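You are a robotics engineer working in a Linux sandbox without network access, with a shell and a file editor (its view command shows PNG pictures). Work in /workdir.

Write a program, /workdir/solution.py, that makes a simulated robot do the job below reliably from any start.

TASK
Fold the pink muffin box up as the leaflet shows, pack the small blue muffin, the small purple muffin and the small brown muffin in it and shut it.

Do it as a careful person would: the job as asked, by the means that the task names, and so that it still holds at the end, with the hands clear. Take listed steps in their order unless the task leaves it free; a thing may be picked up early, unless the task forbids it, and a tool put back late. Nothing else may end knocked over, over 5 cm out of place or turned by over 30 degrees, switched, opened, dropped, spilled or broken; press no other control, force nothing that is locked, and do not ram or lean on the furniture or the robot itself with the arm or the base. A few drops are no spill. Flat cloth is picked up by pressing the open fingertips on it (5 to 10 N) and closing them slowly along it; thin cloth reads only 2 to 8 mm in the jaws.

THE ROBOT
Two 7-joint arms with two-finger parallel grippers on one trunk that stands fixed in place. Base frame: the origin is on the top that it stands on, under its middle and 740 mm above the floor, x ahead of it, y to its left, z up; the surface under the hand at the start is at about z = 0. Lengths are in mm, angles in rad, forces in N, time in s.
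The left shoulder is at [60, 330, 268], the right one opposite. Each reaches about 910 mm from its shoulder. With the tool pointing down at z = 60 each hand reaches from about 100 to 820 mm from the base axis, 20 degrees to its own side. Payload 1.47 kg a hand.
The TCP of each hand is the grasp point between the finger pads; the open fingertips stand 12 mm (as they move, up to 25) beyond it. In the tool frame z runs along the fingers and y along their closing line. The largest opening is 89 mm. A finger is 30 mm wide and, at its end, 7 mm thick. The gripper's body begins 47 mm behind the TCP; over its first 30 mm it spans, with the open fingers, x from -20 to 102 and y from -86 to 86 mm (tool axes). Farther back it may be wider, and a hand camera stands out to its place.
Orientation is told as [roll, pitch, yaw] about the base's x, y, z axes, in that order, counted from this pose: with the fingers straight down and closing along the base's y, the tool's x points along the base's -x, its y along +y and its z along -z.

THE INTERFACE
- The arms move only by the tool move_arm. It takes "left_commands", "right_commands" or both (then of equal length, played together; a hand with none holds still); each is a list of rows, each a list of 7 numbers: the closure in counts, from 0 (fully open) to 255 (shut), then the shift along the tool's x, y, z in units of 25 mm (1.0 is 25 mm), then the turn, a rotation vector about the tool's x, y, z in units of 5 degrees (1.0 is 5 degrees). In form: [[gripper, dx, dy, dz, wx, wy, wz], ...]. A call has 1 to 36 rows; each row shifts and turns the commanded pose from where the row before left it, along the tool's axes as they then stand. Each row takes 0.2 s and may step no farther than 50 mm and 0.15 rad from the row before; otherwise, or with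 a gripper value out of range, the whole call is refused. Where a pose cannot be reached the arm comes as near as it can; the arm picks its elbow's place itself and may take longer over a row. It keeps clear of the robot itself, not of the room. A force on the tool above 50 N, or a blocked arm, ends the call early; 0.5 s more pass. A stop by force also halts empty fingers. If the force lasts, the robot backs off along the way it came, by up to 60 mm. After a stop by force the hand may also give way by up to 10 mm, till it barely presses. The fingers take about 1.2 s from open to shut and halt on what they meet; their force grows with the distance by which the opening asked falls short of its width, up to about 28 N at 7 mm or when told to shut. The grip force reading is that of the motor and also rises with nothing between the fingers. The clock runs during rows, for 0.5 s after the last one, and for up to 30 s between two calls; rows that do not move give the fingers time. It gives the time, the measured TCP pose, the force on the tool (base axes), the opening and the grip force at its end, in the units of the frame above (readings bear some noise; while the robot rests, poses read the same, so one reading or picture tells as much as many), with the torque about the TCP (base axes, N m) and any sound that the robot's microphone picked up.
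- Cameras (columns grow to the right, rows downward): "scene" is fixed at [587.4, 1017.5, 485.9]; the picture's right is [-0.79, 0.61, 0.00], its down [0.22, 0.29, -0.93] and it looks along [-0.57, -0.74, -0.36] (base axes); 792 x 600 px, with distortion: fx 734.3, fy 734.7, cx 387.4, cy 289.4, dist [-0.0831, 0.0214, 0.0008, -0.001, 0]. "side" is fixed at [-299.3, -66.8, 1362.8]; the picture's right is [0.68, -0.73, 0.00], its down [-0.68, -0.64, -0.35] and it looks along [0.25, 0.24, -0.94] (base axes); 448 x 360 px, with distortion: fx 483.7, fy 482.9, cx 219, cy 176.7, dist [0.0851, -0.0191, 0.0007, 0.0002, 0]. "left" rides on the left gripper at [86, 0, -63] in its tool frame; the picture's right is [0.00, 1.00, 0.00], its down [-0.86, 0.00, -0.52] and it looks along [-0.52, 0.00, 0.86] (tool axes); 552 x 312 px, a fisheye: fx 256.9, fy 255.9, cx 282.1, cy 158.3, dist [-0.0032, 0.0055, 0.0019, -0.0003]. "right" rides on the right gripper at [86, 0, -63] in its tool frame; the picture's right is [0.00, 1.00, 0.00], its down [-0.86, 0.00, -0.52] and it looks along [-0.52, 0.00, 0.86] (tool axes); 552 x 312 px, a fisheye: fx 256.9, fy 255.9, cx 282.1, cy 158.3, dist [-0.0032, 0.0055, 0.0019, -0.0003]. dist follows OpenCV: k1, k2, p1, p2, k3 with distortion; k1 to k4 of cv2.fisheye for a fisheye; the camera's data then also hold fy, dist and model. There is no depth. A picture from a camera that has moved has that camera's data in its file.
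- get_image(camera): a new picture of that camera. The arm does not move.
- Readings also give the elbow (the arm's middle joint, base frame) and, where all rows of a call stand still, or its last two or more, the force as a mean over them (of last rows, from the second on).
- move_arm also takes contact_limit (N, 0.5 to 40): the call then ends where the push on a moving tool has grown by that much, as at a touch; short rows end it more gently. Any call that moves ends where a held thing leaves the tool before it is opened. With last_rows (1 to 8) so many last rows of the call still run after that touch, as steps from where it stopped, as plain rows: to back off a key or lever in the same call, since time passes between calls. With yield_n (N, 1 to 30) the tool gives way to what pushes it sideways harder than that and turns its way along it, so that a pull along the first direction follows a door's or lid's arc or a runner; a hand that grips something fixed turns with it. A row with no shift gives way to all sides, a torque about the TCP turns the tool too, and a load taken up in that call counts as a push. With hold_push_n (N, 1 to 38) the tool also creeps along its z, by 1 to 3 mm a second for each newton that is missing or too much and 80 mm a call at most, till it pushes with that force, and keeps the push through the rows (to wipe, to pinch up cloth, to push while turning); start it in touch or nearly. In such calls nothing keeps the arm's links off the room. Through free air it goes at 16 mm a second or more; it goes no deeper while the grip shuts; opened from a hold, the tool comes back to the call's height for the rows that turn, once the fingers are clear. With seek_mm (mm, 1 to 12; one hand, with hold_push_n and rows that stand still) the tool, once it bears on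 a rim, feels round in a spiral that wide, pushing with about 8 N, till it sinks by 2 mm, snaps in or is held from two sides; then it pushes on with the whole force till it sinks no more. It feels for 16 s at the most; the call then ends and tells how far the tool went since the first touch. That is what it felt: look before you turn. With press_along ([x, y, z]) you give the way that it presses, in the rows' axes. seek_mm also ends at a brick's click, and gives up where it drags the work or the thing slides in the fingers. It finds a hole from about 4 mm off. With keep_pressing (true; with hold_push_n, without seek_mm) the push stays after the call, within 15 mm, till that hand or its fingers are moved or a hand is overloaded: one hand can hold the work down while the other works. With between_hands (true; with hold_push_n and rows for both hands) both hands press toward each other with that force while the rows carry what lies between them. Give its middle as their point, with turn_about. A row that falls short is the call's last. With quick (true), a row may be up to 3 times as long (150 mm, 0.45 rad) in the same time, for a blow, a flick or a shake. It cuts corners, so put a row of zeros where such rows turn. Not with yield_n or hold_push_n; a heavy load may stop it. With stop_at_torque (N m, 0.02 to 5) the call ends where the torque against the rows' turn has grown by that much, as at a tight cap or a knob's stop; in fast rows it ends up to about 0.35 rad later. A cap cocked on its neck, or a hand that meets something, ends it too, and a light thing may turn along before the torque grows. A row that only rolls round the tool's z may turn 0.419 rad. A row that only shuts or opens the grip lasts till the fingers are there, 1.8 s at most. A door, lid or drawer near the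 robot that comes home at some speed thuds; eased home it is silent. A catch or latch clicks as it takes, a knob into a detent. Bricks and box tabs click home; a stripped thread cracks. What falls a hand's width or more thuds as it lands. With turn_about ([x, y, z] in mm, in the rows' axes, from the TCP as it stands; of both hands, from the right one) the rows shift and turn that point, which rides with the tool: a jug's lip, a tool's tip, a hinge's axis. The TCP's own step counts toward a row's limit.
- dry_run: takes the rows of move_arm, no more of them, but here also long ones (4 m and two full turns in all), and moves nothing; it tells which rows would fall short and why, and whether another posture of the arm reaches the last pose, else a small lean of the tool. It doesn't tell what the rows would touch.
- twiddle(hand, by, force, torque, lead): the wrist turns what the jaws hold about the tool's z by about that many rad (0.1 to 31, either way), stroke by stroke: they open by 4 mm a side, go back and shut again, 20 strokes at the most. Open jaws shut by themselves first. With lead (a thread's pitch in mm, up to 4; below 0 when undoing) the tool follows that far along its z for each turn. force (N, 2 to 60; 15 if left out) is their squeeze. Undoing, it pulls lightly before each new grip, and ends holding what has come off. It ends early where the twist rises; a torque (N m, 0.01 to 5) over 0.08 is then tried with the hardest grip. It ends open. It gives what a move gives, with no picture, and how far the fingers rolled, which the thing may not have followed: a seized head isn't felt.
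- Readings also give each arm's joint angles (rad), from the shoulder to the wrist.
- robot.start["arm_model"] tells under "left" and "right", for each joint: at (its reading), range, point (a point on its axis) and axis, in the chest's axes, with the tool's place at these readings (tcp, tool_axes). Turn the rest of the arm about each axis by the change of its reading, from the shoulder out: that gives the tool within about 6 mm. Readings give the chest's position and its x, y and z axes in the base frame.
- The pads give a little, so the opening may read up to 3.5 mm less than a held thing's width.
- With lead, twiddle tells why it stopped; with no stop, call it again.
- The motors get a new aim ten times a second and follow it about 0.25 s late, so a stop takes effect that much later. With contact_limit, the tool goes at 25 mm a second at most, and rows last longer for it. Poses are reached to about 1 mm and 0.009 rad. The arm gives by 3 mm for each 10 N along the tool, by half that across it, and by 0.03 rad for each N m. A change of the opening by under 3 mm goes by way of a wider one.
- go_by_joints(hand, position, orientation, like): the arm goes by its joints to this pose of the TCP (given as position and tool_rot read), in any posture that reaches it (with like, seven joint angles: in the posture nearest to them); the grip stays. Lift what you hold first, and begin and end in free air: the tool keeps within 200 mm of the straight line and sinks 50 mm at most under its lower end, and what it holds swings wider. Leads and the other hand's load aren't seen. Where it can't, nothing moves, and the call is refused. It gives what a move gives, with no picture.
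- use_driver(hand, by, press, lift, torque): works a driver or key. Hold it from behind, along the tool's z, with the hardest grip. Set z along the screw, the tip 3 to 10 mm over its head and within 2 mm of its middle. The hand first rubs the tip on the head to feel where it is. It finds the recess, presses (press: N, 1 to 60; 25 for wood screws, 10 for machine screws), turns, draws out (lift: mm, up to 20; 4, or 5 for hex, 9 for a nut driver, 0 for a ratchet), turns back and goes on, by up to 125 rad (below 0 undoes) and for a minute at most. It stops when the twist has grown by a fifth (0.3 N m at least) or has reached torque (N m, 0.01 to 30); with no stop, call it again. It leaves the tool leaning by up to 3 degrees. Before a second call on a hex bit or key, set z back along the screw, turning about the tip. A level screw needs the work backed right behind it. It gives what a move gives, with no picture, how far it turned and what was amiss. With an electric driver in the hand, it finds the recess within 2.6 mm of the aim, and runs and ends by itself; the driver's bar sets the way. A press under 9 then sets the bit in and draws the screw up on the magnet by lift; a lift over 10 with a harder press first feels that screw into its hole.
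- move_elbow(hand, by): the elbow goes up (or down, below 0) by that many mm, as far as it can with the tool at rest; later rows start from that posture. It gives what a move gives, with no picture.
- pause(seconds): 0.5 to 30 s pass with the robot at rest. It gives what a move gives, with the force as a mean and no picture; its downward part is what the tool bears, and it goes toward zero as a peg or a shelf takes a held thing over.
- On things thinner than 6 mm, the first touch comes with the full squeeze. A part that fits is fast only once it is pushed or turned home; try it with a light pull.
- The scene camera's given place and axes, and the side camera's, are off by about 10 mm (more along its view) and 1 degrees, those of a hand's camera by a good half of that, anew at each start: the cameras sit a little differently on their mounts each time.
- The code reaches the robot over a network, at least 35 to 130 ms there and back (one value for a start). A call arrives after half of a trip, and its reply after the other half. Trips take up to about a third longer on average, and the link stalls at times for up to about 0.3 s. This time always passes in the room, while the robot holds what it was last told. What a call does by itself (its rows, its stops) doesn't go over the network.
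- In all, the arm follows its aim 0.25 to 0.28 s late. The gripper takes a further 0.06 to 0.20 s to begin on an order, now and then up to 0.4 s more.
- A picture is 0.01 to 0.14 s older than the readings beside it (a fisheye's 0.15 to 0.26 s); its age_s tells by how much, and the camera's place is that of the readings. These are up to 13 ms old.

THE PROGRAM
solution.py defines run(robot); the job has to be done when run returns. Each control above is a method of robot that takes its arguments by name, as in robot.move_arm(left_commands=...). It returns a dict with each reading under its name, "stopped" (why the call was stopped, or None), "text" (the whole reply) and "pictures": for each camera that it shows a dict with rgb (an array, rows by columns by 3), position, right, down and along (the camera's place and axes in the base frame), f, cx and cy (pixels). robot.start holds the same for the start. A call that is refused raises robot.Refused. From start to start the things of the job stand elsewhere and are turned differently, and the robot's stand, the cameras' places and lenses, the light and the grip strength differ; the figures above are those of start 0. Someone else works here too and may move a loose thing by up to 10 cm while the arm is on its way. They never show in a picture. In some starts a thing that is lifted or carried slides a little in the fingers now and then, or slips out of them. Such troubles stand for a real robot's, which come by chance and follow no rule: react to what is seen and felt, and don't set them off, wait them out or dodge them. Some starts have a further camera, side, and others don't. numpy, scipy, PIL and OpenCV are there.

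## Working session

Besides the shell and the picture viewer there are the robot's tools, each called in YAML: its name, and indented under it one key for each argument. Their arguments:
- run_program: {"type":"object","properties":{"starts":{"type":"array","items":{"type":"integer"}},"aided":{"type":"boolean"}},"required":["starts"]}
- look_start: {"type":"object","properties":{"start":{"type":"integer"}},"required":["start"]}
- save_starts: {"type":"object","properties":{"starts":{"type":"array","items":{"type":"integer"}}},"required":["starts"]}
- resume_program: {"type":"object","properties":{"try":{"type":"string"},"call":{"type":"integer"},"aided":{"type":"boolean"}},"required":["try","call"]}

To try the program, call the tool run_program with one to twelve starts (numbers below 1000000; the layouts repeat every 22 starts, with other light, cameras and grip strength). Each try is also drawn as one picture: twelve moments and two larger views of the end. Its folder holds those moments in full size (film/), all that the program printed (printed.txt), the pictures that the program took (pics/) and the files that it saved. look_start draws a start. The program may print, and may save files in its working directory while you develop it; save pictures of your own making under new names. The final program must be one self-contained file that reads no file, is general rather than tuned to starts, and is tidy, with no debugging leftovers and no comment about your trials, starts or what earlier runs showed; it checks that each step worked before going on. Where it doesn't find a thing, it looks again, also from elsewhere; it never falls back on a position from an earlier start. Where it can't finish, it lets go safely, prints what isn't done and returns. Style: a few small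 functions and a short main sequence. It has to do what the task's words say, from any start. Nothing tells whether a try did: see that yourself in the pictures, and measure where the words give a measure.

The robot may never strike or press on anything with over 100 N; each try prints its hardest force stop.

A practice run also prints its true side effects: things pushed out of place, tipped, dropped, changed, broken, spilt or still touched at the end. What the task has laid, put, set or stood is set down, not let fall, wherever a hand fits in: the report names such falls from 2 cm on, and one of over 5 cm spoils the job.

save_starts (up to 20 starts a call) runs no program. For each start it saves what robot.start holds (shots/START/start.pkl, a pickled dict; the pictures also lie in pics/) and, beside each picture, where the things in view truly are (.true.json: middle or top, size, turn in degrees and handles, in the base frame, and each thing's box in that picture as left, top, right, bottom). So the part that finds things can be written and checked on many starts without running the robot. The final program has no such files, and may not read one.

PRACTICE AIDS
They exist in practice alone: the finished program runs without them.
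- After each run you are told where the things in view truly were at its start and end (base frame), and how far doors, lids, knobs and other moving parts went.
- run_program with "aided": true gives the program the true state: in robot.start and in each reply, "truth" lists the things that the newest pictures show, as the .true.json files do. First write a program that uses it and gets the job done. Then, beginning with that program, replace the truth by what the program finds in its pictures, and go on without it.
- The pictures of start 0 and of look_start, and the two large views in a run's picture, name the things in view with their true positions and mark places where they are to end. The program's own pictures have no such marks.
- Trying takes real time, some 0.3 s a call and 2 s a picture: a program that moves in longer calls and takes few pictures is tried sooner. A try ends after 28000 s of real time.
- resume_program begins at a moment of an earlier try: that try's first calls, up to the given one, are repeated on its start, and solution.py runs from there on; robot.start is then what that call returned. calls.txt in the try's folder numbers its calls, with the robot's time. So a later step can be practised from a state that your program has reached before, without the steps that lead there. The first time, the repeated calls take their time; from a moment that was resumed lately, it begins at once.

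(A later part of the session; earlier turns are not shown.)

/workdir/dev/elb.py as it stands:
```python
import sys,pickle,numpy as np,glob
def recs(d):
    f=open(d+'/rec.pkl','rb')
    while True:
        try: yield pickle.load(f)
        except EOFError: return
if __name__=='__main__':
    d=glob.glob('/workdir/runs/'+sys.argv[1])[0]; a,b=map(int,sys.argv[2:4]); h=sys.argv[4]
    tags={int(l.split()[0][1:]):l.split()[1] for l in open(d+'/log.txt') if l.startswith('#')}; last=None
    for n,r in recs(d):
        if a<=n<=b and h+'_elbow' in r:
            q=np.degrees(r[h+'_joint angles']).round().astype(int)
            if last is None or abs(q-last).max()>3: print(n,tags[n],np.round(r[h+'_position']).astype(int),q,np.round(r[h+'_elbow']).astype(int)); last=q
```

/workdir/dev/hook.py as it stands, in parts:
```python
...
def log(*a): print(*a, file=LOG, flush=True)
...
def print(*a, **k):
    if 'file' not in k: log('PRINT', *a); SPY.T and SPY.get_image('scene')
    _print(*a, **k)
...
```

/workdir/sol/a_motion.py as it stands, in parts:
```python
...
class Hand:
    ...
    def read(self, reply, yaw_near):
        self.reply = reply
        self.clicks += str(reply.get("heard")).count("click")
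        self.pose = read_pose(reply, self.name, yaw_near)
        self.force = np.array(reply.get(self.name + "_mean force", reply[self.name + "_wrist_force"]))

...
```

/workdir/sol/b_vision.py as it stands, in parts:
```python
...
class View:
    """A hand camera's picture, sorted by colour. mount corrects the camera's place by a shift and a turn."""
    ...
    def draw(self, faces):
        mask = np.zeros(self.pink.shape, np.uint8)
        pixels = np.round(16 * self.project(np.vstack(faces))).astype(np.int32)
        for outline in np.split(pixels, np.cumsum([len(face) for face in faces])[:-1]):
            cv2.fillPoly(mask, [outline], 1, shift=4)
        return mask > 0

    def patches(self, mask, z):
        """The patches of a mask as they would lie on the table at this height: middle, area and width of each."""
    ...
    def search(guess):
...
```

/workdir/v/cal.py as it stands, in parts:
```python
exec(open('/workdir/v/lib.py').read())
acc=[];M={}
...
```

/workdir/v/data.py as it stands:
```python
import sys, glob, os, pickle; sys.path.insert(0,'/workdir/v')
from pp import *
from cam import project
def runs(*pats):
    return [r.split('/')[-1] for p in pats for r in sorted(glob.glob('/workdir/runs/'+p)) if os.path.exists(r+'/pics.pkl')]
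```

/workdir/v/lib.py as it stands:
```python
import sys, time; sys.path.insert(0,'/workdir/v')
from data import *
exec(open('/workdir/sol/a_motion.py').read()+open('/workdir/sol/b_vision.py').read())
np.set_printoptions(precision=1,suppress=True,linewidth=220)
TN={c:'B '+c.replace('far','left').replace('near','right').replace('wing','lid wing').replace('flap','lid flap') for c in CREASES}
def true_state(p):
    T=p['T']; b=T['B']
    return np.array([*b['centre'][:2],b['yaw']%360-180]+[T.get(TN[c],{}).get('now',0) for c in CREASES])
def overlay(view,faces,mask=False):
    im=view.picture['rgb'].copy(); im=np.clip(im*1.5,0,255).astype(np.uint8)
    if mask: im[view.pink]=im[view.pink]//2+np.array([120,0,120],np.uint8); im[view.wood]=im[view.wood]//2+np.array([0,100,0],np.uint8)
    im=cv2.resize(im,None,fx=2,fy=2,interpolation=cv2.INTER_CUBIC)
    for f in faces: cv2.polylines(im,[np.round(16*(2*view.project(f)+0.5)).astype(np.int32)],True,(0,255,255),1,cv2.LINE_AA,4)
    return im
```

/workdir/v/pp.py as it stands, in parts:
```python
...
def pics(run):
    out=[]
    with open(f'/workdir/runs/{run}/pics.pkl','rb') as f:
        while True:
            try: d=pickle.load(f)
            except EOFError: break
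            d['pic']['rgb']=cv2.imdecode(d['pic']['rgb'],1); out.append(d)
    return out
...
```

```bash
cd /workdir && python3 - <<'E'
import sys,glob,numpy as np,collections; sys.path.insert(0,'dev')
from elb import recs
np.set_printoptions(precision=0,suppress=True,linewidth=200)
worst=collections.defaultdict(list); q3=collections.defaultdict(list)
for d in sorted(glob.glob('runs/05[45]*')):
    s=int(d.split('start')[1])%22; A=s not in (3,5,7,8,12,15,16)
    tags={int(l.split()[0][1:]):l.split()[1] for l in open(d+'/log.txt') if l.startswith('#')}
    for n,r in recs(d):
        if 'right_elbow' not in r: continue
        if A: worst[tags[n]].append(r['right_elbow'][1])
        for h in('left','right'): q3[h,tags[n]].append(np.degrees(r[h+'_joint angles'])[[2,5]])
print({k:round(min(v)) for k,v in worst.items() if min(v)<-345})
for k,v in sorted(q3.items()):
    v=np.array(v)
    if abs(v[:,0]).max()>40 or v[:,1].min()<12: print(k,'q3',v[:,0].min().round(),v[:,0].max().round(),'q6min',v[:,1].min().round())
E
grep -n "pack_muffins pic" runs/055_start28/log.txt | head -3
```

```text
{'rise': -426, 'go_by_joints': -373, 'touch_down': -347, 'park_right': -427, 'hold_down': -347, 'fold': -347, 'carry': -346, 'fold_ears': -346, 'lock_tabs': -379, 'fold_flap': -347, 'raise_back_wall': -355, 'get_behind_lid': -355, 'let_go': -427}
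('left', 'calibrate_camera') q3 -20.0 47.0 q6min 64.0
('left', 'fold') q3 -34.0 50.0 q6min 64.0
('left', 'fold_beside') q3 -29.0 29.0 q6min 2.0
('left', 'fold_panel') q3 -21.0 24.0 q6min 2.0
('left', 'hold_down') q3 -40.0 22.0 q6min 2.0
('left', 'lift_panel') q3 -23.0 22.0 q6min 2.0
('left', 'pack_muffins') q3 -32.0 49.0 q6min 65.0
('left', 'park_right') q3 -34.0 57.0 q6min 22.0
('left', 'pick_muffin') q3 -44.0 45.0 q6min 22.0
('left', 'raise_back_wall') q3 -40.0 10.0 q6min 16.0
('left', 'rise') q3 -68.0 56.0 q6min 15.0
('left', 'seat') q3 -20.0 22.0 q6min 2.0
('left', 'see_leaflet') q3 -28.0 42.0 q6min 64.0
('left', 'set_muffin') q3 -30.0 81.0 q6min 24.0
('left', 'swing') q3 -18.0 22.0 q6min 2.0
('left', 'swing_to') q3 -44.0 60.0 q6min 41.0
('left', 'touch_down') q3 -40.0 22.0 q6min 3.0
('right', 'calibrate_camera') q3 -57.0 11.0 q6min 44.0
('right', 'drag_blank') q3 -54.0 21.0 q6min 27.0
('right', 'find_things') q3 -45.0 18.0 q6min 94.0
('right', 'fold_beside') q3 -57.0 50.0 q6min 44.0
('right', 'fold_ear') q3 -0.0 45.0 q6min 21.0
('right', 'fold_ears') q3 -13.0 45.0 q6min 21.0
('right', 'fold_panel') q3 -45.0 115.0 q6min 3.0
('right', 'go_by_joints') q3 -57.0 22.0 q6min 43.0
('right', 'hand_for') q3 -55.0 -35.0 q6min 78.0
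('right', 'hold_down') q3 -57.0 45.0 q6min 14.0
('right', 'let_go') q3 -10.0 92.0 q6min -73.0
('right', 'lift_panel') q3 -31.0 113.0 q6min 14.0
('right', 'lock_tabs') q3 -6.0 67.0 q6min 12.0
('right', 'lower') q3 -2.0 74.0 q6min -62.0
('right', 'park_right') q3 -66.0 90.0 q6min -71.0
('right', 'push_leaflet') q3 -54.0 24.0 q6min 29.0
('right', 'raise_back_wall') q3 1.0 41.0 q6min 24.0
('right', 'rise') q3 -47.0 92.0 q6min -73.0
('right', 'seat') q3 -30.0 74.0 q6min 14.0
('right', 'see_blank') q3 -54.0 22.0 q6min 78.0
('right', 'see_leaflet') q3 -54.0 25.0 q6min 45.0
('right', 'shut_lid') q3 -11.0 75.0 q6min -72.0
('right', 'swing') q3 -33.0 100.0 q6min 14.0
('right', 'swing_to') q3 -54.0 18.0 q6min 44.0
('right', 'touch_down') q3 -57.0 63.0 q6min 15.0
395:#365 pack_muffins pic left |
417:#383 pack_muffins pic left |
442:#403 pack_muffins pic left |
```

```bash
cd /workdir && n=$(grep -n "pack_muffins pic" runs/055_start28/log.txt | head -1 | cut -d: -f1); sed -n "$n,\$p" runs/055_start28/log.txt | grep -v "GAP\|joints\|SEE \|park_right\|rise " | cut -c1-150 | head -90
```

```text
#365 pack_muffins pic left |
  MUF {'blue': array([ 2.6, -1.5]), 'purple': array([ 3.3, -0.3]), 'brown': array([ 5.4, -3.8])}
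#366 swing_to L[107.9 536.6 117.2] w82 |
#368 pick_muffin pic left |
  MUF {'blue': array([ 0.8, -2.3]), 'purple': array([ 2. , -0.6]), 'brown': array([-2.1,  2.8])}
#369 pick_muffin L[105.6 535.4 67. ] w82 |
#370 pick_muffin pic left |
  MUF {'blue': array([ 0.4, -1.4]), 'purple': array([2., 0.]), 'brown': array([-2.1,  3.1])}
#371 pick_muffin L[105.3 536.7 46.6] w82 |
#372 pick_muffin L[105. 537. 15.1] w82 |
#373 pick_muffin L[106.7 536.2 17. ] w53 | bl(107,537,21)
#374 pick_muffin L[104.2 535. 87.7] w53 | bl(104,536,91)
#375 swing_to L[362.1 251.9 88.6] w53 | bl(363,252,92)
#376 set_muffin L[362.9 250.9 56.6] w53 | bl(364,251,60)
#377 set_muffin L[363. 251.1 15.9] w53 row 15: TOUCH | B(331,228 y1.0) bl(364,251,20)
#378 set_muffin L[363.2 252.1 17.3] w61 | bl(364,252,20)
#381 pack_muffins L[414.5 268.7 214.4] w0 |
#383 pack_muffins pic left |
  MUF {'purple': array([ 4.5, -1. ]), 'brown': array([ 5.7, -4.1])}
#385 swing_to L[330.9 287.9 289.7] w0 |
#386 survey_muffins pic left |
  MUF {'blue': array([-1.4, -0.7])}
#387 swing_to L[195.5 519. 121. ] w82 |
#389 pick_muffin pic left |
  MUF {'purple': array([3. , 0.1]), 'brown': array([0.7, 2.4])}
#390 pick_muffin L[194. 520.1 65.3] w82 |
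#391 pick_muffin pic left |
  MUF {'purple': array([3. , 0.8]), 'brown': array([0.2, 4.1])}
#392 pick_muffin L[193.2 519.9 47.4] w82 |
#393 pick_muffin L[195.1 521.4 16.4] w82 |
#394 pick_muffin L[194.4 521.1 17.7] w53 F[-1 -1 2] | pu(193,519,20)
#395 pick_muffin L[192.9 520.9 88.1] w53 | pu(192,519,91)
#396 swing_to L[362.7 250.3 89.1] w53 | pu(361,250,92)
#397 set_muffin L[363.8 251. 56.4] w53 | pu(362,251,59)
#398 set_muffin L[363. 251. 49.8] w53 row 4: TOUCH | pu(361,251,53)
#399 set_muffin L[363. 251. 51.3] w61 |
#402 pack_muffins L[419.4 266.1 212.9] w0 |
#403 pack_muffins pic left |
  MUF {'purple': array([-17.1,  -3.5]), 'brown': array([ 5.2, -3.2])}
#404 swing_to L[277.1 483.5 118.6] w82 |
#406 pick_muffin pic left |
  MUF {'purple': array([  4.2, -74.2]), 'brown': array([3.4, 1. ])}
#407 pick_muffin L[276.3 487. 65.2] w82 |
#408 pick_muffin pic left |
  MUF {'brown': array([4.2, 2.3])}
#409 pick_muffin L[276.8 489.7 46.2] w82 |
#410 pick_muffin L[276.6 489.5 15.7] w82 |
#411 pick_muffin L[278.4 490.2 18.1] w53 F[0 0 2] | br(273,486,20)
#412 pick_muffin L[278.1 490.4 88.3] w53 | br(273,487,91)
#413 swing_to L[288.4 198.6 89.7] w53 | br(283,199,92)
#414 set_muffin L[288.4 200.3 57.3] w53 | br(282,200,60)
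#415 set_muffin L[287.7 200. 17. ] w53 row 16: TOUCH | B(330,228 y1.0) br(282,200,20) pu(360,251,53)
#416 set_muffin L[287.8 199.9 18.5] w61 |
#419 pack_muffins L[414.7 267.6 214.5] w0 |
#421 pack_muffins pic left |
  MUF {'purple': array([-15.5,  -3.8]), 'brown': array([5.7, 2.2])}
#422 swing_to L[361.5 251.3 119.2] w78 |
#423 pick_muffin pic left |
  MUF {'purple': array([-15.5,   2.4]), 'brown': array([10.6,  3.3])}
PRINT Again: the blue muffin is not where it was
#424 print pic scene |
#425 let_go R[ 430. -252. 105.] w0 |
#427 let_go L[362. 251.1 120.5] w80 |
#430 pack_muffins L[416.6 270. 215.5] w10 |
#431 pack_muffins pic left |
  MUF {'purple': array([-14.6,  -5.3]), 'brown': array([ 8.9, -1.4])}
#433 swing_to L[331.1 286.4 289.9] w0 |
#434 survey_muffins pic left |
  MUF {'purple': array([  2.4, -12.8]), 'brown': array([-0.4,  2.7])}
#436 swing_to L[241.9 542.1 289.1] w0 |
#438 survey_muffins pic left |
  MUF {'purple': array([  4.7, -31.1]), 'brown': array([1. , 6.9])}
#440 swing_to L[400. 429.1 290.6] w0 |
#442 survey_muffins pic left |
  MUF {'purple': array([-10.7, -19.9]), 'brown': array([3.9, 3.9])}
#444 swing_to L[148. 639.8 291.8] w0 |
#446 survey_muffins pic left |
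  MUF {'purple': array([ 20.7, -53.5]), 'brown': array([ 0.1, 10.4])}
#448 swing_to L[299.8 621. 290.3] w0 |
#449 survey_muffins pic left |
  MUF {}
PRINT Stopped: not all muffins are to be seen. Not done: pack muffins, shut lid, put leaflet back
#450 print pic scene |
#451 let_go R[ 429.3 -252. 104.2] w0 |
#453 let_go L[299.5 620.6 289.7] w0 |
END 821.9
```

```bash
cd /workdir && cat v/pp.py | head -30; cat > /tmp/m.py <<'E'
exec(open('/workdir/v/lib.py').read())
P={p['n']:p for p in pics(sys.argv[1])}; ims=[]
for n in map(int,sys.argv[2:]):
    p=P[n]; v=View(p['pic'],np.zeros(6)); im=np.clip(v.picture['rgb']*1.5,0,255).astype(np.uint8); m=np.zeros_like(im)
    for c,col in(('blue',(0,100,255)),('purple',(255,0,255)),('brown',(255,140,0))): m[v.muffins[c]]=col
    ims.append(np.hstack([im,m])); print(n,{c:[(a.round(),b,round(w)) for a,b,w in v.patches(v.muffins[c],29)] for c in v.muffins})
cv2.imwrite('/workdir/v/a.png',np.vstack(ims)[...,::-1])
E
python3 /tmp/m.py 055_start28 383 403
```

```text
import pickle, cv2, numpy as np
def pics(run):
    out=[]
    with open(f'/workdir/runs/{run}/pics.pkl','rb') as f:
        while True:
            try: d=pickle.load(f)
            except EOFError: break
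            d['pic']['rgb']=cv2.imdecode(d['pic']['rgb'],1); out.append(d)
    return out
def save(name, ims, cols=2, scale=1):
    ims=[cv2.resize(i,None,fx=scale,fy=scale,interpolation=cv2.INTER_CUBIC) if scale!=1 else i for i in ims]
    h=max(i.shape[0] for i in ims); w=max(i.shape[1] for i in ims)
    rows=(len(ims)+cols-1)//cols; M=np.zeros((rows*h,cols*w,3),np.uint8)
    for k,i in enumerate(ims): M[k//cols*h:k//cols*h+i.shape[0],k%cols*w:k%cols*w+i.shape[1]]=i
    cv2.imwrite('/workdir/v/'+name,M[...,::-1])
383 {'blue': [(array([378., 787.]), 56.0, 10), (array([365., 254.]), 1266.0, 44)], 'purple': [(array([193., 527.]), 1500.0, 49)], 'brown': [(array([278., 490.]), 1990.0, 54)]}
403 {'blue': [], 'purple': [(array([344., 251.]), 2120.0, 57)], 'brown': [(array([278., 491.]), 1948.0, 53)]}
```

View /workdir/v/a.png

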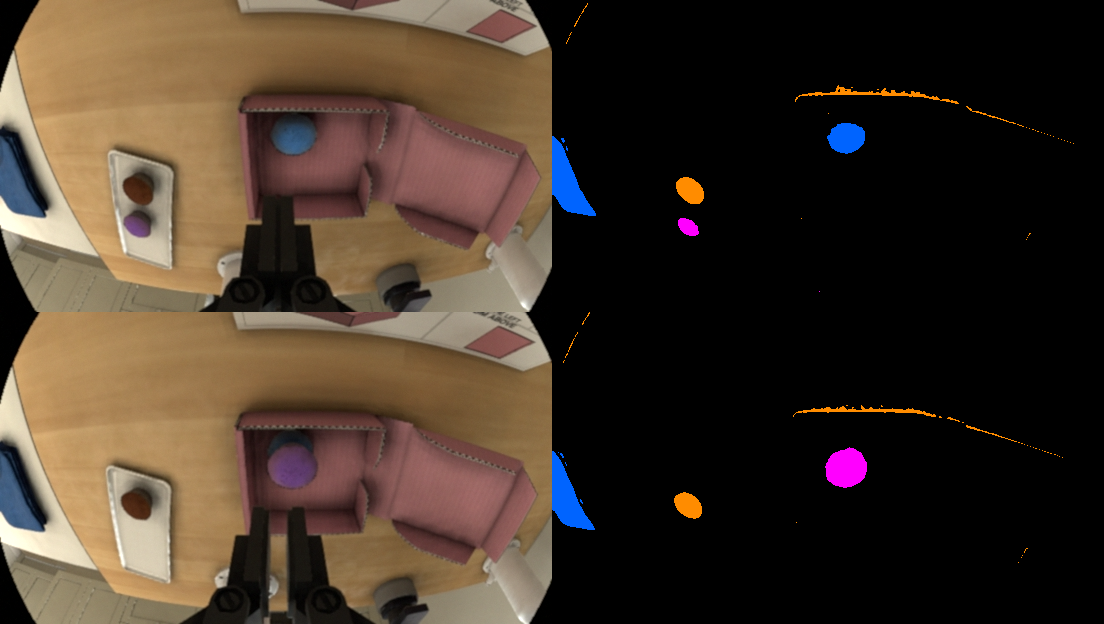

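```bash
cd /workdir && cat > v/col.py <<'E'
exec(open('/workdir/v/lib.py').read())
for r in runs('052*','054*','055*'):
    W=[];C={c:[] for c in('blue','purple','brown')};PK=[]
    for p in pics(r):
        if p['tag'] not in('pack_muffins','pick_muffin','muffin','muffins','survey_muffins'): continue
        v=View(p['pic'],np.zeros(6)); light=cv2.GaussianBlur(p['pic']['rgb'].astype(np.float32),(0,0),0.8); R,G,B=np.log(light+4).transpose(2,0,1)
        ch=np.dstack([R-G,B-G]); W.append(np.median(ch[v.wood],0)); 
        if v.pink.sum()>2000: PK.append(np.median(ch[v.pink],0))
        for c in C:
            t=p['T'].get('small %s muffin'%c)
            if not t: continue
            a=np.linspace(0,6.28,20); m=v.draw([np.c_[t['centre'][0]+19*np.cos(a),t['centre'][1]+19*np.sin(a),a*0+t['centre'][2]+10]])
            if m.sum()>150 and v.muffins[c][m].mean()>0.3: C[c].append(np.r_[np.percentile(ch[m]-W[-1],[10,90],axis=0).T.ravel(),np.percentile(light.max(2)[m],10)])
    f=lambda a: np.array2string(np.array(a),precision=2,floatmode='fixed')
    if W: print(r[2:3]+r[9:],'wood',f(np.median(W,0)),'sd%.2f'%np.std(W,0).max(),'pink',f(np.median(PK,0)-np.median(W,0)) if PK else '',*[c[:2]+f(np.median(C[c],0)[:4]) for c in C if C[c]])
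E
python3 v/col.py
```

```text
20 wood [ 0.20 -0.39] sd0.01 pink [0.18 0.39] bl[-0.70 -0.39  0.51  0.74] pu[0.16 0.20 0.58 0.98] br[ 0.30  0.34 -0.12 -0.06]
21 wood [ 0.21 -0.38] sd0.00 pink [0.19 0.38] bl[-0.70 -0.42  0.55  0.74] pu[0.17 0.21 0.77 0.98] br[ 0.34  0.41 -0.21 -0.10]
212 wood [ 0.17 -0.38] sd0.01 pink [0.21 0.36] bl[-0.69 -0.41  0.54  0.73] pu[0.16 0.21 0.66 0.97] br[ 0.26  0.39 -0.20  0.13]
25 wood [ 0.09 -0.32] sd0.00 pink [0.19 0.37] bl[-0.71 -0.56  0.63  0.74] pu[0.15 0.20 0.78 0.98] br[ 0.31  0.36 -0.13 -0.05]
26 wood [ 0.21 -0.39] sd0.00 pink [0.17 0.39] bl[-0.70 -0.31  0.44  0.74] pu[-0.12  0.19  0.37  0.98] br[-0.18  0.34 -0.12  0.29]
29 wood [ 0.15 -0.38] sd0.01 pink [0.19 0.38] bl[-0.66 -0.12  0.47  0.74] pu[0.15 0.19 0.80 0.99] br[ 0.28  0.35 -0.12 -0.01]
40 wood [ 0.20 -0.38] sd0.01 pink [0.18 0.38] bl[-0.69 -0.40  0.52  0.73] pu[0.16 0.20 0.68 0.98] br[ 0.30  0.35 -0.13 -0.05]
45 wood [ 0.09 -0.32] sd0.01 pink [0.18 0.37] bl[-0.70 -0.53  0.62  0.73] pu[0.01 0.19 0.57 0.97] br[ 0.03  0.35 -0.12  0.17]
523 wood [ 0.19 -0.37] sd0.01 pink [0.20 0.38] bl[-0.70 -0.46  0.57  0.75] pu[0.16 0.20 0.80 0.99] br[ 0.35  0.42 -0.17 -0.09]
524 wood [ 0.13 -0.37] sd0.01 pink [0.18 0.39] bl[-0.69 -0.53  0.64  0.74] pu[0.16 0.20 0.84 0.99] br[ 0.32  0.36 -0.14 -0.04]
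525 wood [ 0.16 -0.39] sd0.00 pink [0.14 0.40] bl[-0.71 -0.28  0.44  0.74] pu[0.01 0.19 0.62 0.99] br[ 0.02  0.37 -0.16  0.17]
526 wood [ 0.14 -0.33] sd0.00 pink [0.20 0.37] bl[-0.70 -0.47  0.58  0.74] pu[0.16 0.19 0.78 0.98] br[ 0.30  0.36 -0.13 -0.03]
528 wood [ 0.24 -0.42] sd0.01 pink [0.17 0.38] bl[-0.70 -0.53  0.63  0.75] pu[0.15 0.20 0.83 0.99] br[ 0.32  0.39 -0.21 -0.09]
529 wood [ 0.20 -0.41] sd0.00 pink [0.13 0.40] bl[-0.71 -0.42  0.58  0.76] pu[-0.02  0.21  0.65  1.01] br[-0.01  0.37 -0.15  0.22]
530 wood [ 0.14 -0.35] sd0.01 pink [0.17 0.38] bl[-0.71 -0.46  0.58  0.74] pu[0.15 0.20 0.73 0.99] br[ 0.30  0.36 -0.12 -0.05]
531 wood [ 0.18 -0.41] sd0.00 pink [0.15 0.39] bl[-0.67 -0.28  0.39  0.74] pu[0.07 0.20 0.69 0.99] br[ 0.27  0.38 -0.20 -0.05]
534 wood [ 0.19 -0.39] sd0.01 pink [0.18 0.38] bl[-0.71 -0.42  0.54  0.75] pu[0.16 0.21 0.62 0.99] br[ 0.34  0.41 -0.20 -0.11]
535 wood [ 0.23 -0.42] sd0.00 pink [0.18 0.38] bl[-0.71 -0.46  0.60  0.74] pu[0.16 0.21 0.78 1.00] br[ 0.34  0.39 -0.20 -0.12]
537 wood [ 0.20 -0.44] sd0.00 pink [0.17 0.39] bl[-0.71 -0.18  0.30  0.75] pu[0.08 0.20 0.13 1.00] br[-0.18  0.35 -0.13  0.32]
538 wood [ 0.20 -0.43] sd0.09 pink [0.18 0.38] bl[-0.70 -0.25  0.40  0.72] pu[-0.02  0.22  0.33  0.96] br[ 0.35  0.42 -0.27 -0.15]
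```

```bash
cd /workdir && sed -n 8,24p runs/055_start31/log.txt | cut -c1-230; sed -n 4,14p runs/052_start9/log.txt | cut -c1-200; python3 dev/elb.py 055_start31 1 12 right;  python3 dev/elb.py 055_start31 1 12 left; python3 dev/elb.py 052_start9 1 12 left; grep -n -B8 -A3 "finger came down" runs/055_start26/log.txt | cut -c1-170
```

```text
#7 survey_muffins pic left |
  MUF {'blue': array([ 4.5, -1. ]), 'purple': array([4.4, 2. ]), 'brown': array([6.6, 1.6])}
#8 find_things R[281.3 69.5 291.1] w0 |
#9 find_things pic right |
  LEAF [411.6 231.6 -95. ]
  SEE! [134.  138.   -5.7] err [-4.  -3.   0.3] q0.95 {'wall top': '20/-0', 'flap': '9/0', 'near side': '20/-0'}
#10 swing_to L[102.3 717.9 290.8] w0 |
#11 push_leaflet R[269.7 239.9 285.8] w80 | right hand out of reach, approached as far as the arm can: row 5 (row 5: the arm would meet the other arm; short by 43.0 mm and 0.0 rad)
PRINT Again: the right hand cannot reach its place
#12 print pic scene |
#13 let_go R[270. 239.7 286.1] w80 |
#14 rise R[270.3 239.9 295.5] w80 |
#15 let_go L[100.6 718.3 290.7] w0 |
#16 rise L[101.5 718.6 301.2] w0 |
#17 see_leaflet R[421.5 167.4 242.9] w0 |
#18 see_leaflet pic right |
  LEAF None
#3 swing_to L[ 99.7 720.8 290.7] w0 |
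#4 push_leaflet R[298.7 26.3 289.9] w17 |
#5 push_leaflet pic right |
#6 push_leaflet R[281.8 28.4 290. ] w0 |
#7 push_leaflet pic right |
#8 push_leaflet R[277.2 232.9 20.1] w80 |
#9 push_leaflet R[470.2 228.7 19.9] w80 F[-3 -1 5] | leaf(573,236 y-90)
#10 push_leaflet R[479. 228.9 21. ] w80 row 4: TOUCH | leaf(585,236 y-90)
#11 push_leaflet R[400.3 231.2 109.9] w80 |
#12 see R[233.4 82.5 205.6] w0 |
#13 go_by_joints joints right [ 34. 10. 21. 107. 21. 82. -131.] -> [ 47. 10. 7. 106. 23. 83. -133.] |
1 rise [385  68 302] [  45    7    6   96   -1   77 -129] [ 116 -266  553]
8 find_things [292  69 313] [  42    9    8   92   18   95 -130] [ 128 -260  549]
11 push_leaflet [270 240 302] [  61   29   14   67   -7   85 -107] [ 140 -165  500]
1 rise [ 68 730 342] [-87 -15  -2 114  -1  81  92] [ 57 303 565]
3 swing_to [239 540 313] [-41 -41  -6 137  -4  83 -45] [-57 236 523]
6 swing_to [401 431 314] [-33 -25  13 126   6  78 -22] [  2 279 558]
10 swing_to [102 718 315] [-67 -18 -14 120  -5  77  10] [ 30 296 562]
1 rise [ 68 730 352] [-86 -15  -2 112  -1  83  92] [ 58 304 566]
3 swing_to [100 721 315] [-71 -17 -11 120  -3  77   9] [ 40 298 564]
397-#370 go_by_joints joints left [-46. -53. -29. 169. -20. 77. 20.] -> [-61. -49. -14. 169. -9. 74. 9.] |
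398-#371 pick_muffin pic left |
399-  MUF {'purple': array([-3.7, -3.2]), 'brown': array([0.3, 4.4])}
400-#372 pick_muffin L[ 98.2 484. 67.1] w82 |
401-#373 pick_muffin pic left |
402-  MUF {'purple': array([-3.2,  1.6]), 'brown': array([0.1, 5.6])}
403-#374 pick_muffin L[ 97.9 486.6 47.1] w82 |
404-#375 pick_muffin L[ 98.2 488.4 14.3] w82 row 7: TOUCH | bl(235,593,20) br(98,481,20) pu(172,531,20)
405:PRINT Again: a finger came down on something beside the brown muffin
406-#376 print pic scene |
407-#377 let_go R[ 430. -251.7 104.2] w0 |
408-#378 rise R[ 429.3 -252. 129.4] w0 |
```

```bash
cd /workdir && python3 - <<'E'
import sys,glob,numpy as np; sys.path.insert(0,'dev')
from elb import recs
for d in sorted(glob.glob('runs/05[0-5]*')):
    tags={int(l.split()[0][1:]):l.split()[1] for l in open(d+'/log.txt') if l.startswith('#')}
    T={}; held=None; out=[]; prev={}
    for n,r in recs(d):
        for t in r.get('truth',[]):
            if t['name'].startswith('small'):
                c=np.array(t['centre']); k=t['name'][6:8]
                if 'left_position' in r and 48<r['left_grip_width']<58 and np.linalg.norm(c-r['left_position'])<45:
                    dz=c[2]-r['left_position'][2]
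                    if held!=k: held=k; z0=dz
                    elif abs(dz-z0)>3: out.append('slide %s #%d %.0f'%(k,n,dz-z0)); z0=dz
                elif k in prev and np.linalg.norm(c-prev[k])>6 and c[1]>0 and tags[n] not in('restore','push_box','set_muffin'): out.append('moved %s #%d %s %s'%(k,n,tags[n],(c-prev[k]).round()))
                prev[k]=c
    if out: print(d[5:],out[:5])
E
```

```text
050_start1 ['moved bl #379 sweep_lid [2. 3. 5.]', 'moved bl #380 sweep_lid [ 4.  6. -5.]', 'moved pu #380 sweep_lid [ 3.  6. -2.]', 'moved br #380 sweep_lid [ 2.  7. -2.]']
050_start2 ['moved bl #386 sweep_lid [5. 5. 1.]', 'moved pu #386 sweep_lid [4. 5. 0.]', 'moved br #386 sweep_lid [4. 6. 0.]']
050_start3 ['moved pu #249 carry [-1.  6.  0.]', 'moved br #249 carry [0. 9. 0.]', 'moved pu #396 pick_muffin [-13.   0.  -1.]', 'moved bl #427 sweep_lid [ 4.  7. -1.]', 'moved br #427 sweep_lid [ 6.  5. -1.]']
050_start5 ['moved bl #405 sweep_lid [ 4.  6. -1.]']
051_start0 ['moved bl #392 lower [ 0.  8. -1.]', 'moved pu #392 lower [ 0.  8. -1.]', 'moved br #392 lower [ 0.  7. -1.]']
051_start1 ['moved bl #391 lower [-1.  7.  0.]', 'moved pu #391 lower [-1.  7.  0.]', 'moved br #391 lower [-1.  8.  0.]']
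051_start12 ['moved pu #415 lower [ 0.  6. -1.]', 'moved br #415 lower [ 0.  6. -1.]']
051_start3 ['moved pu #229 carry [-1.  7.  0.]', 'moved br #229 carry [ 0. 11.  0.]']
051_start5 ['moved bl #421 lower [0. 7. 0.]', 'moved pu #421 lower [0. 7. 0.]', 'moved bl #425 shut_lid [-1.  7.  0.]', 'moved pu #425 shut_lid [-2.  7.  0.]']
051_start6 ['moved bl #428 lower [-2. 10.  0.]', 'moved pu #428 lower [-2.  9.  0.]', 'moved br #428 lower [-1.  9.  0.]', 'moved bl #432 shut_lid [ 0. 12. -1.]', 'moved pu #432 shut_lid [ 0. 11. -1.]']
051_start7 ['moved pu #420 lower [-1.  6.  0.]', 'moved br #420 lower [-1.  7.  0.]']
051_start9 ['moved pu #403 lower [1. 6. 0.]']
055_start37 ['moved bl #240 carry [-1. 10.  0.]', 'moved pu #240 carry [-1. 10.  0.]', 'moved br #240 carry [-1.  9.  0.]', 'moved br #438 shut_lid [ 1. -6.  0.]']
```

```bash
cd /workdir && cat > dev/roll.py <<'E'
import sys,glob,re
for d in sorted(x for p in sys.argv[1:] for x in glob.glob('/workdir/runs/'+p+'*')):
    L=open(d+'/log.txt').read().split('\n'); S={'IW':0,'WT':0,'FW':0}; out=[]; B=None; k=0
    for l in L:
        m=re.search(r'B\((\S+),(\S+) y',l)
        if m: B=float(m[2])
        for a,v in re.findall(r' (IW|WT|FW)(-?\d+)',l): S[a]=int(v)
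        if not l.startswith('#'): continue
        w=l.split()[1]; m=re.search(r'L\[ *(\S+) +(\S+) +(\S+?) *\] w(\d+)',l)
        if w in('roll_inner_wall','lock_tabs') and m:
            y,z,o=float(m[2])-B,float(m[3]),int(m[4])
            if o<34 and z<40 and not (w=='lock_tabs' and o>=14 and out and out[-1][0]=='l' and 'click' not in l): out.append('%s(%.0f,%.0f,w%d)%d/%d%s'%(w[0],y,z,o,S['WT'],S['IW'],'*' if 'click' in l else ''))
    print(d[16:17]+d[23:],' '.join(out))
E
python3 dev/roll.py 052 054 055_start2[3468] 055_start3[04578]
```

```text
20 r(68,35,w31)10/119 r(75,29,w16)35/126 r(78,26,w9)57/122 l(78,26,w16)48/121 l(79,16,w10)84/97*
21 r(70,36,w31)9/119 r(75,30,w16)27/132 r(77,27,w13)41/128 l(75,28,w17)31/129 l(80,15,w11)81/99*
212 r(69,36,w31)18/111 r(76,30,w14)41/124 r(78,27,w10)56/123 l(77,28,w16)48/120 l(79,16,w9)75/105 l(77,16,w15)90/91*
25 r(69,37,w32)17/109 r(75,31,w17)34/125 r(77,28,w12)49/123 l(76,28,w17)42/121 l(78,17,w12)70/108 l(78,16,w9)72/109 l(77,16,w15)90/90*
26 r(67,37,w32)16/109 r(76,28,w16)39/125 r(78,26,w10)57/122 l(78,26,w17)48/120 l(78,16,w12)70/108 l(79,16,w10)72/109 l(78,16,w15)90/90*
29 r(69,37,w32)9/117 r(75,30,w16)30/131 r(78,26,w11)50/125 l(78,26,w17)43/125 l(79,13,w12)70/107 l(79,14,w9)71/109 l(77,14,w15)90/90*
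40 r(70,36,w30)12/118 r(76,30,w16)32/129 r(78,27,w11)50/125 l(78,28,w16)45/122 l(78,16,w11)70/109 l(78,16,w10)71/109 l(78,16,w15)90/90*
45 r(70,34,w31)10/120 r(75,30,w17)28/130 r(78,26,w11)50/125 l(78,26,w17)43/124 l(78,15,w12)70/107 l(79,13,w10)75/105 l(78,13,w14)90/91*
523 r(68,36,w31)8/119 r(69,36,w31)9/119 r(76,28,w15)36/128 r(78,25,w10)54/124 l(78,26,w16)47/122 l(79,16,w12)70/108 l(79,16,w10)75/106 l(77,16,w15)89/92*
524 r(74,30,w17)32/126 r(78,27,w11)53/123 l(77,27,w17)44/123 l(79,16,w10)80/100*
526 r(70,36,w32)11/118 r(76,29,w16)27/133 r(77,27,w13)41/128 l(76,28,w16)36/128 l(80,16,w10)80/100*
528 r(68,38,w31)10/116 r(75,31,w17)31/126 r(77,28,w12)47/125 l(76,28,w17)42/122 l(78,16,w12)70/107 l(79,16,w10)75/106 l(78,16,w15)89/92*
530 r(68,36,w30)18/111 r(75,29,w18)35/124 r(78,26,w10)54/123 l(78,26,w17)48/120 l(78,16,w13)70/105 l(79,16,w10)70/109 r(70,36,w30)44/87 r(79,28,w10)58/120 r(79,27,w10)60/119 l(78,27,w16)58/111 l(78,13,w12)70/107 l(79,14,w10)73/107 l(76,14,w15)90/91*
534 r(68,37,w31)8/118 r(74,33,w18)27/126 r(77,29,w12)47/124 l(76,29,w16)40/123 l(78,15,w12)70/108 l(78,14,w10)76/105 l(78,14,w15)90/91*
535 r(68,36,w30)11/116 r(75,30,w17)32/126 r(78,27,w11)50/124 l(78,27,w16)46/122 l(78,16,w11)70/109 l(78,16,w10)76/104 l(78,16,w15)90/90*
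537 r(69,36,w31)17/112 r(75,30,w17)34/125 r(78,26,w11)50/124 l(77,27,w16)45/121 l(78,15,w12)70/106 l(79,15,w10)78/103 l(77,15,w14)90/91*
538 r(69,36,w31)21/107 r(74,33,w20)33/118 r(78,27,w11)52/123 l(77,27,w16)47/120 l(77,15,w13)71/104 l(79,16,w10)71/110 l(78,16,w15)90/90*
```

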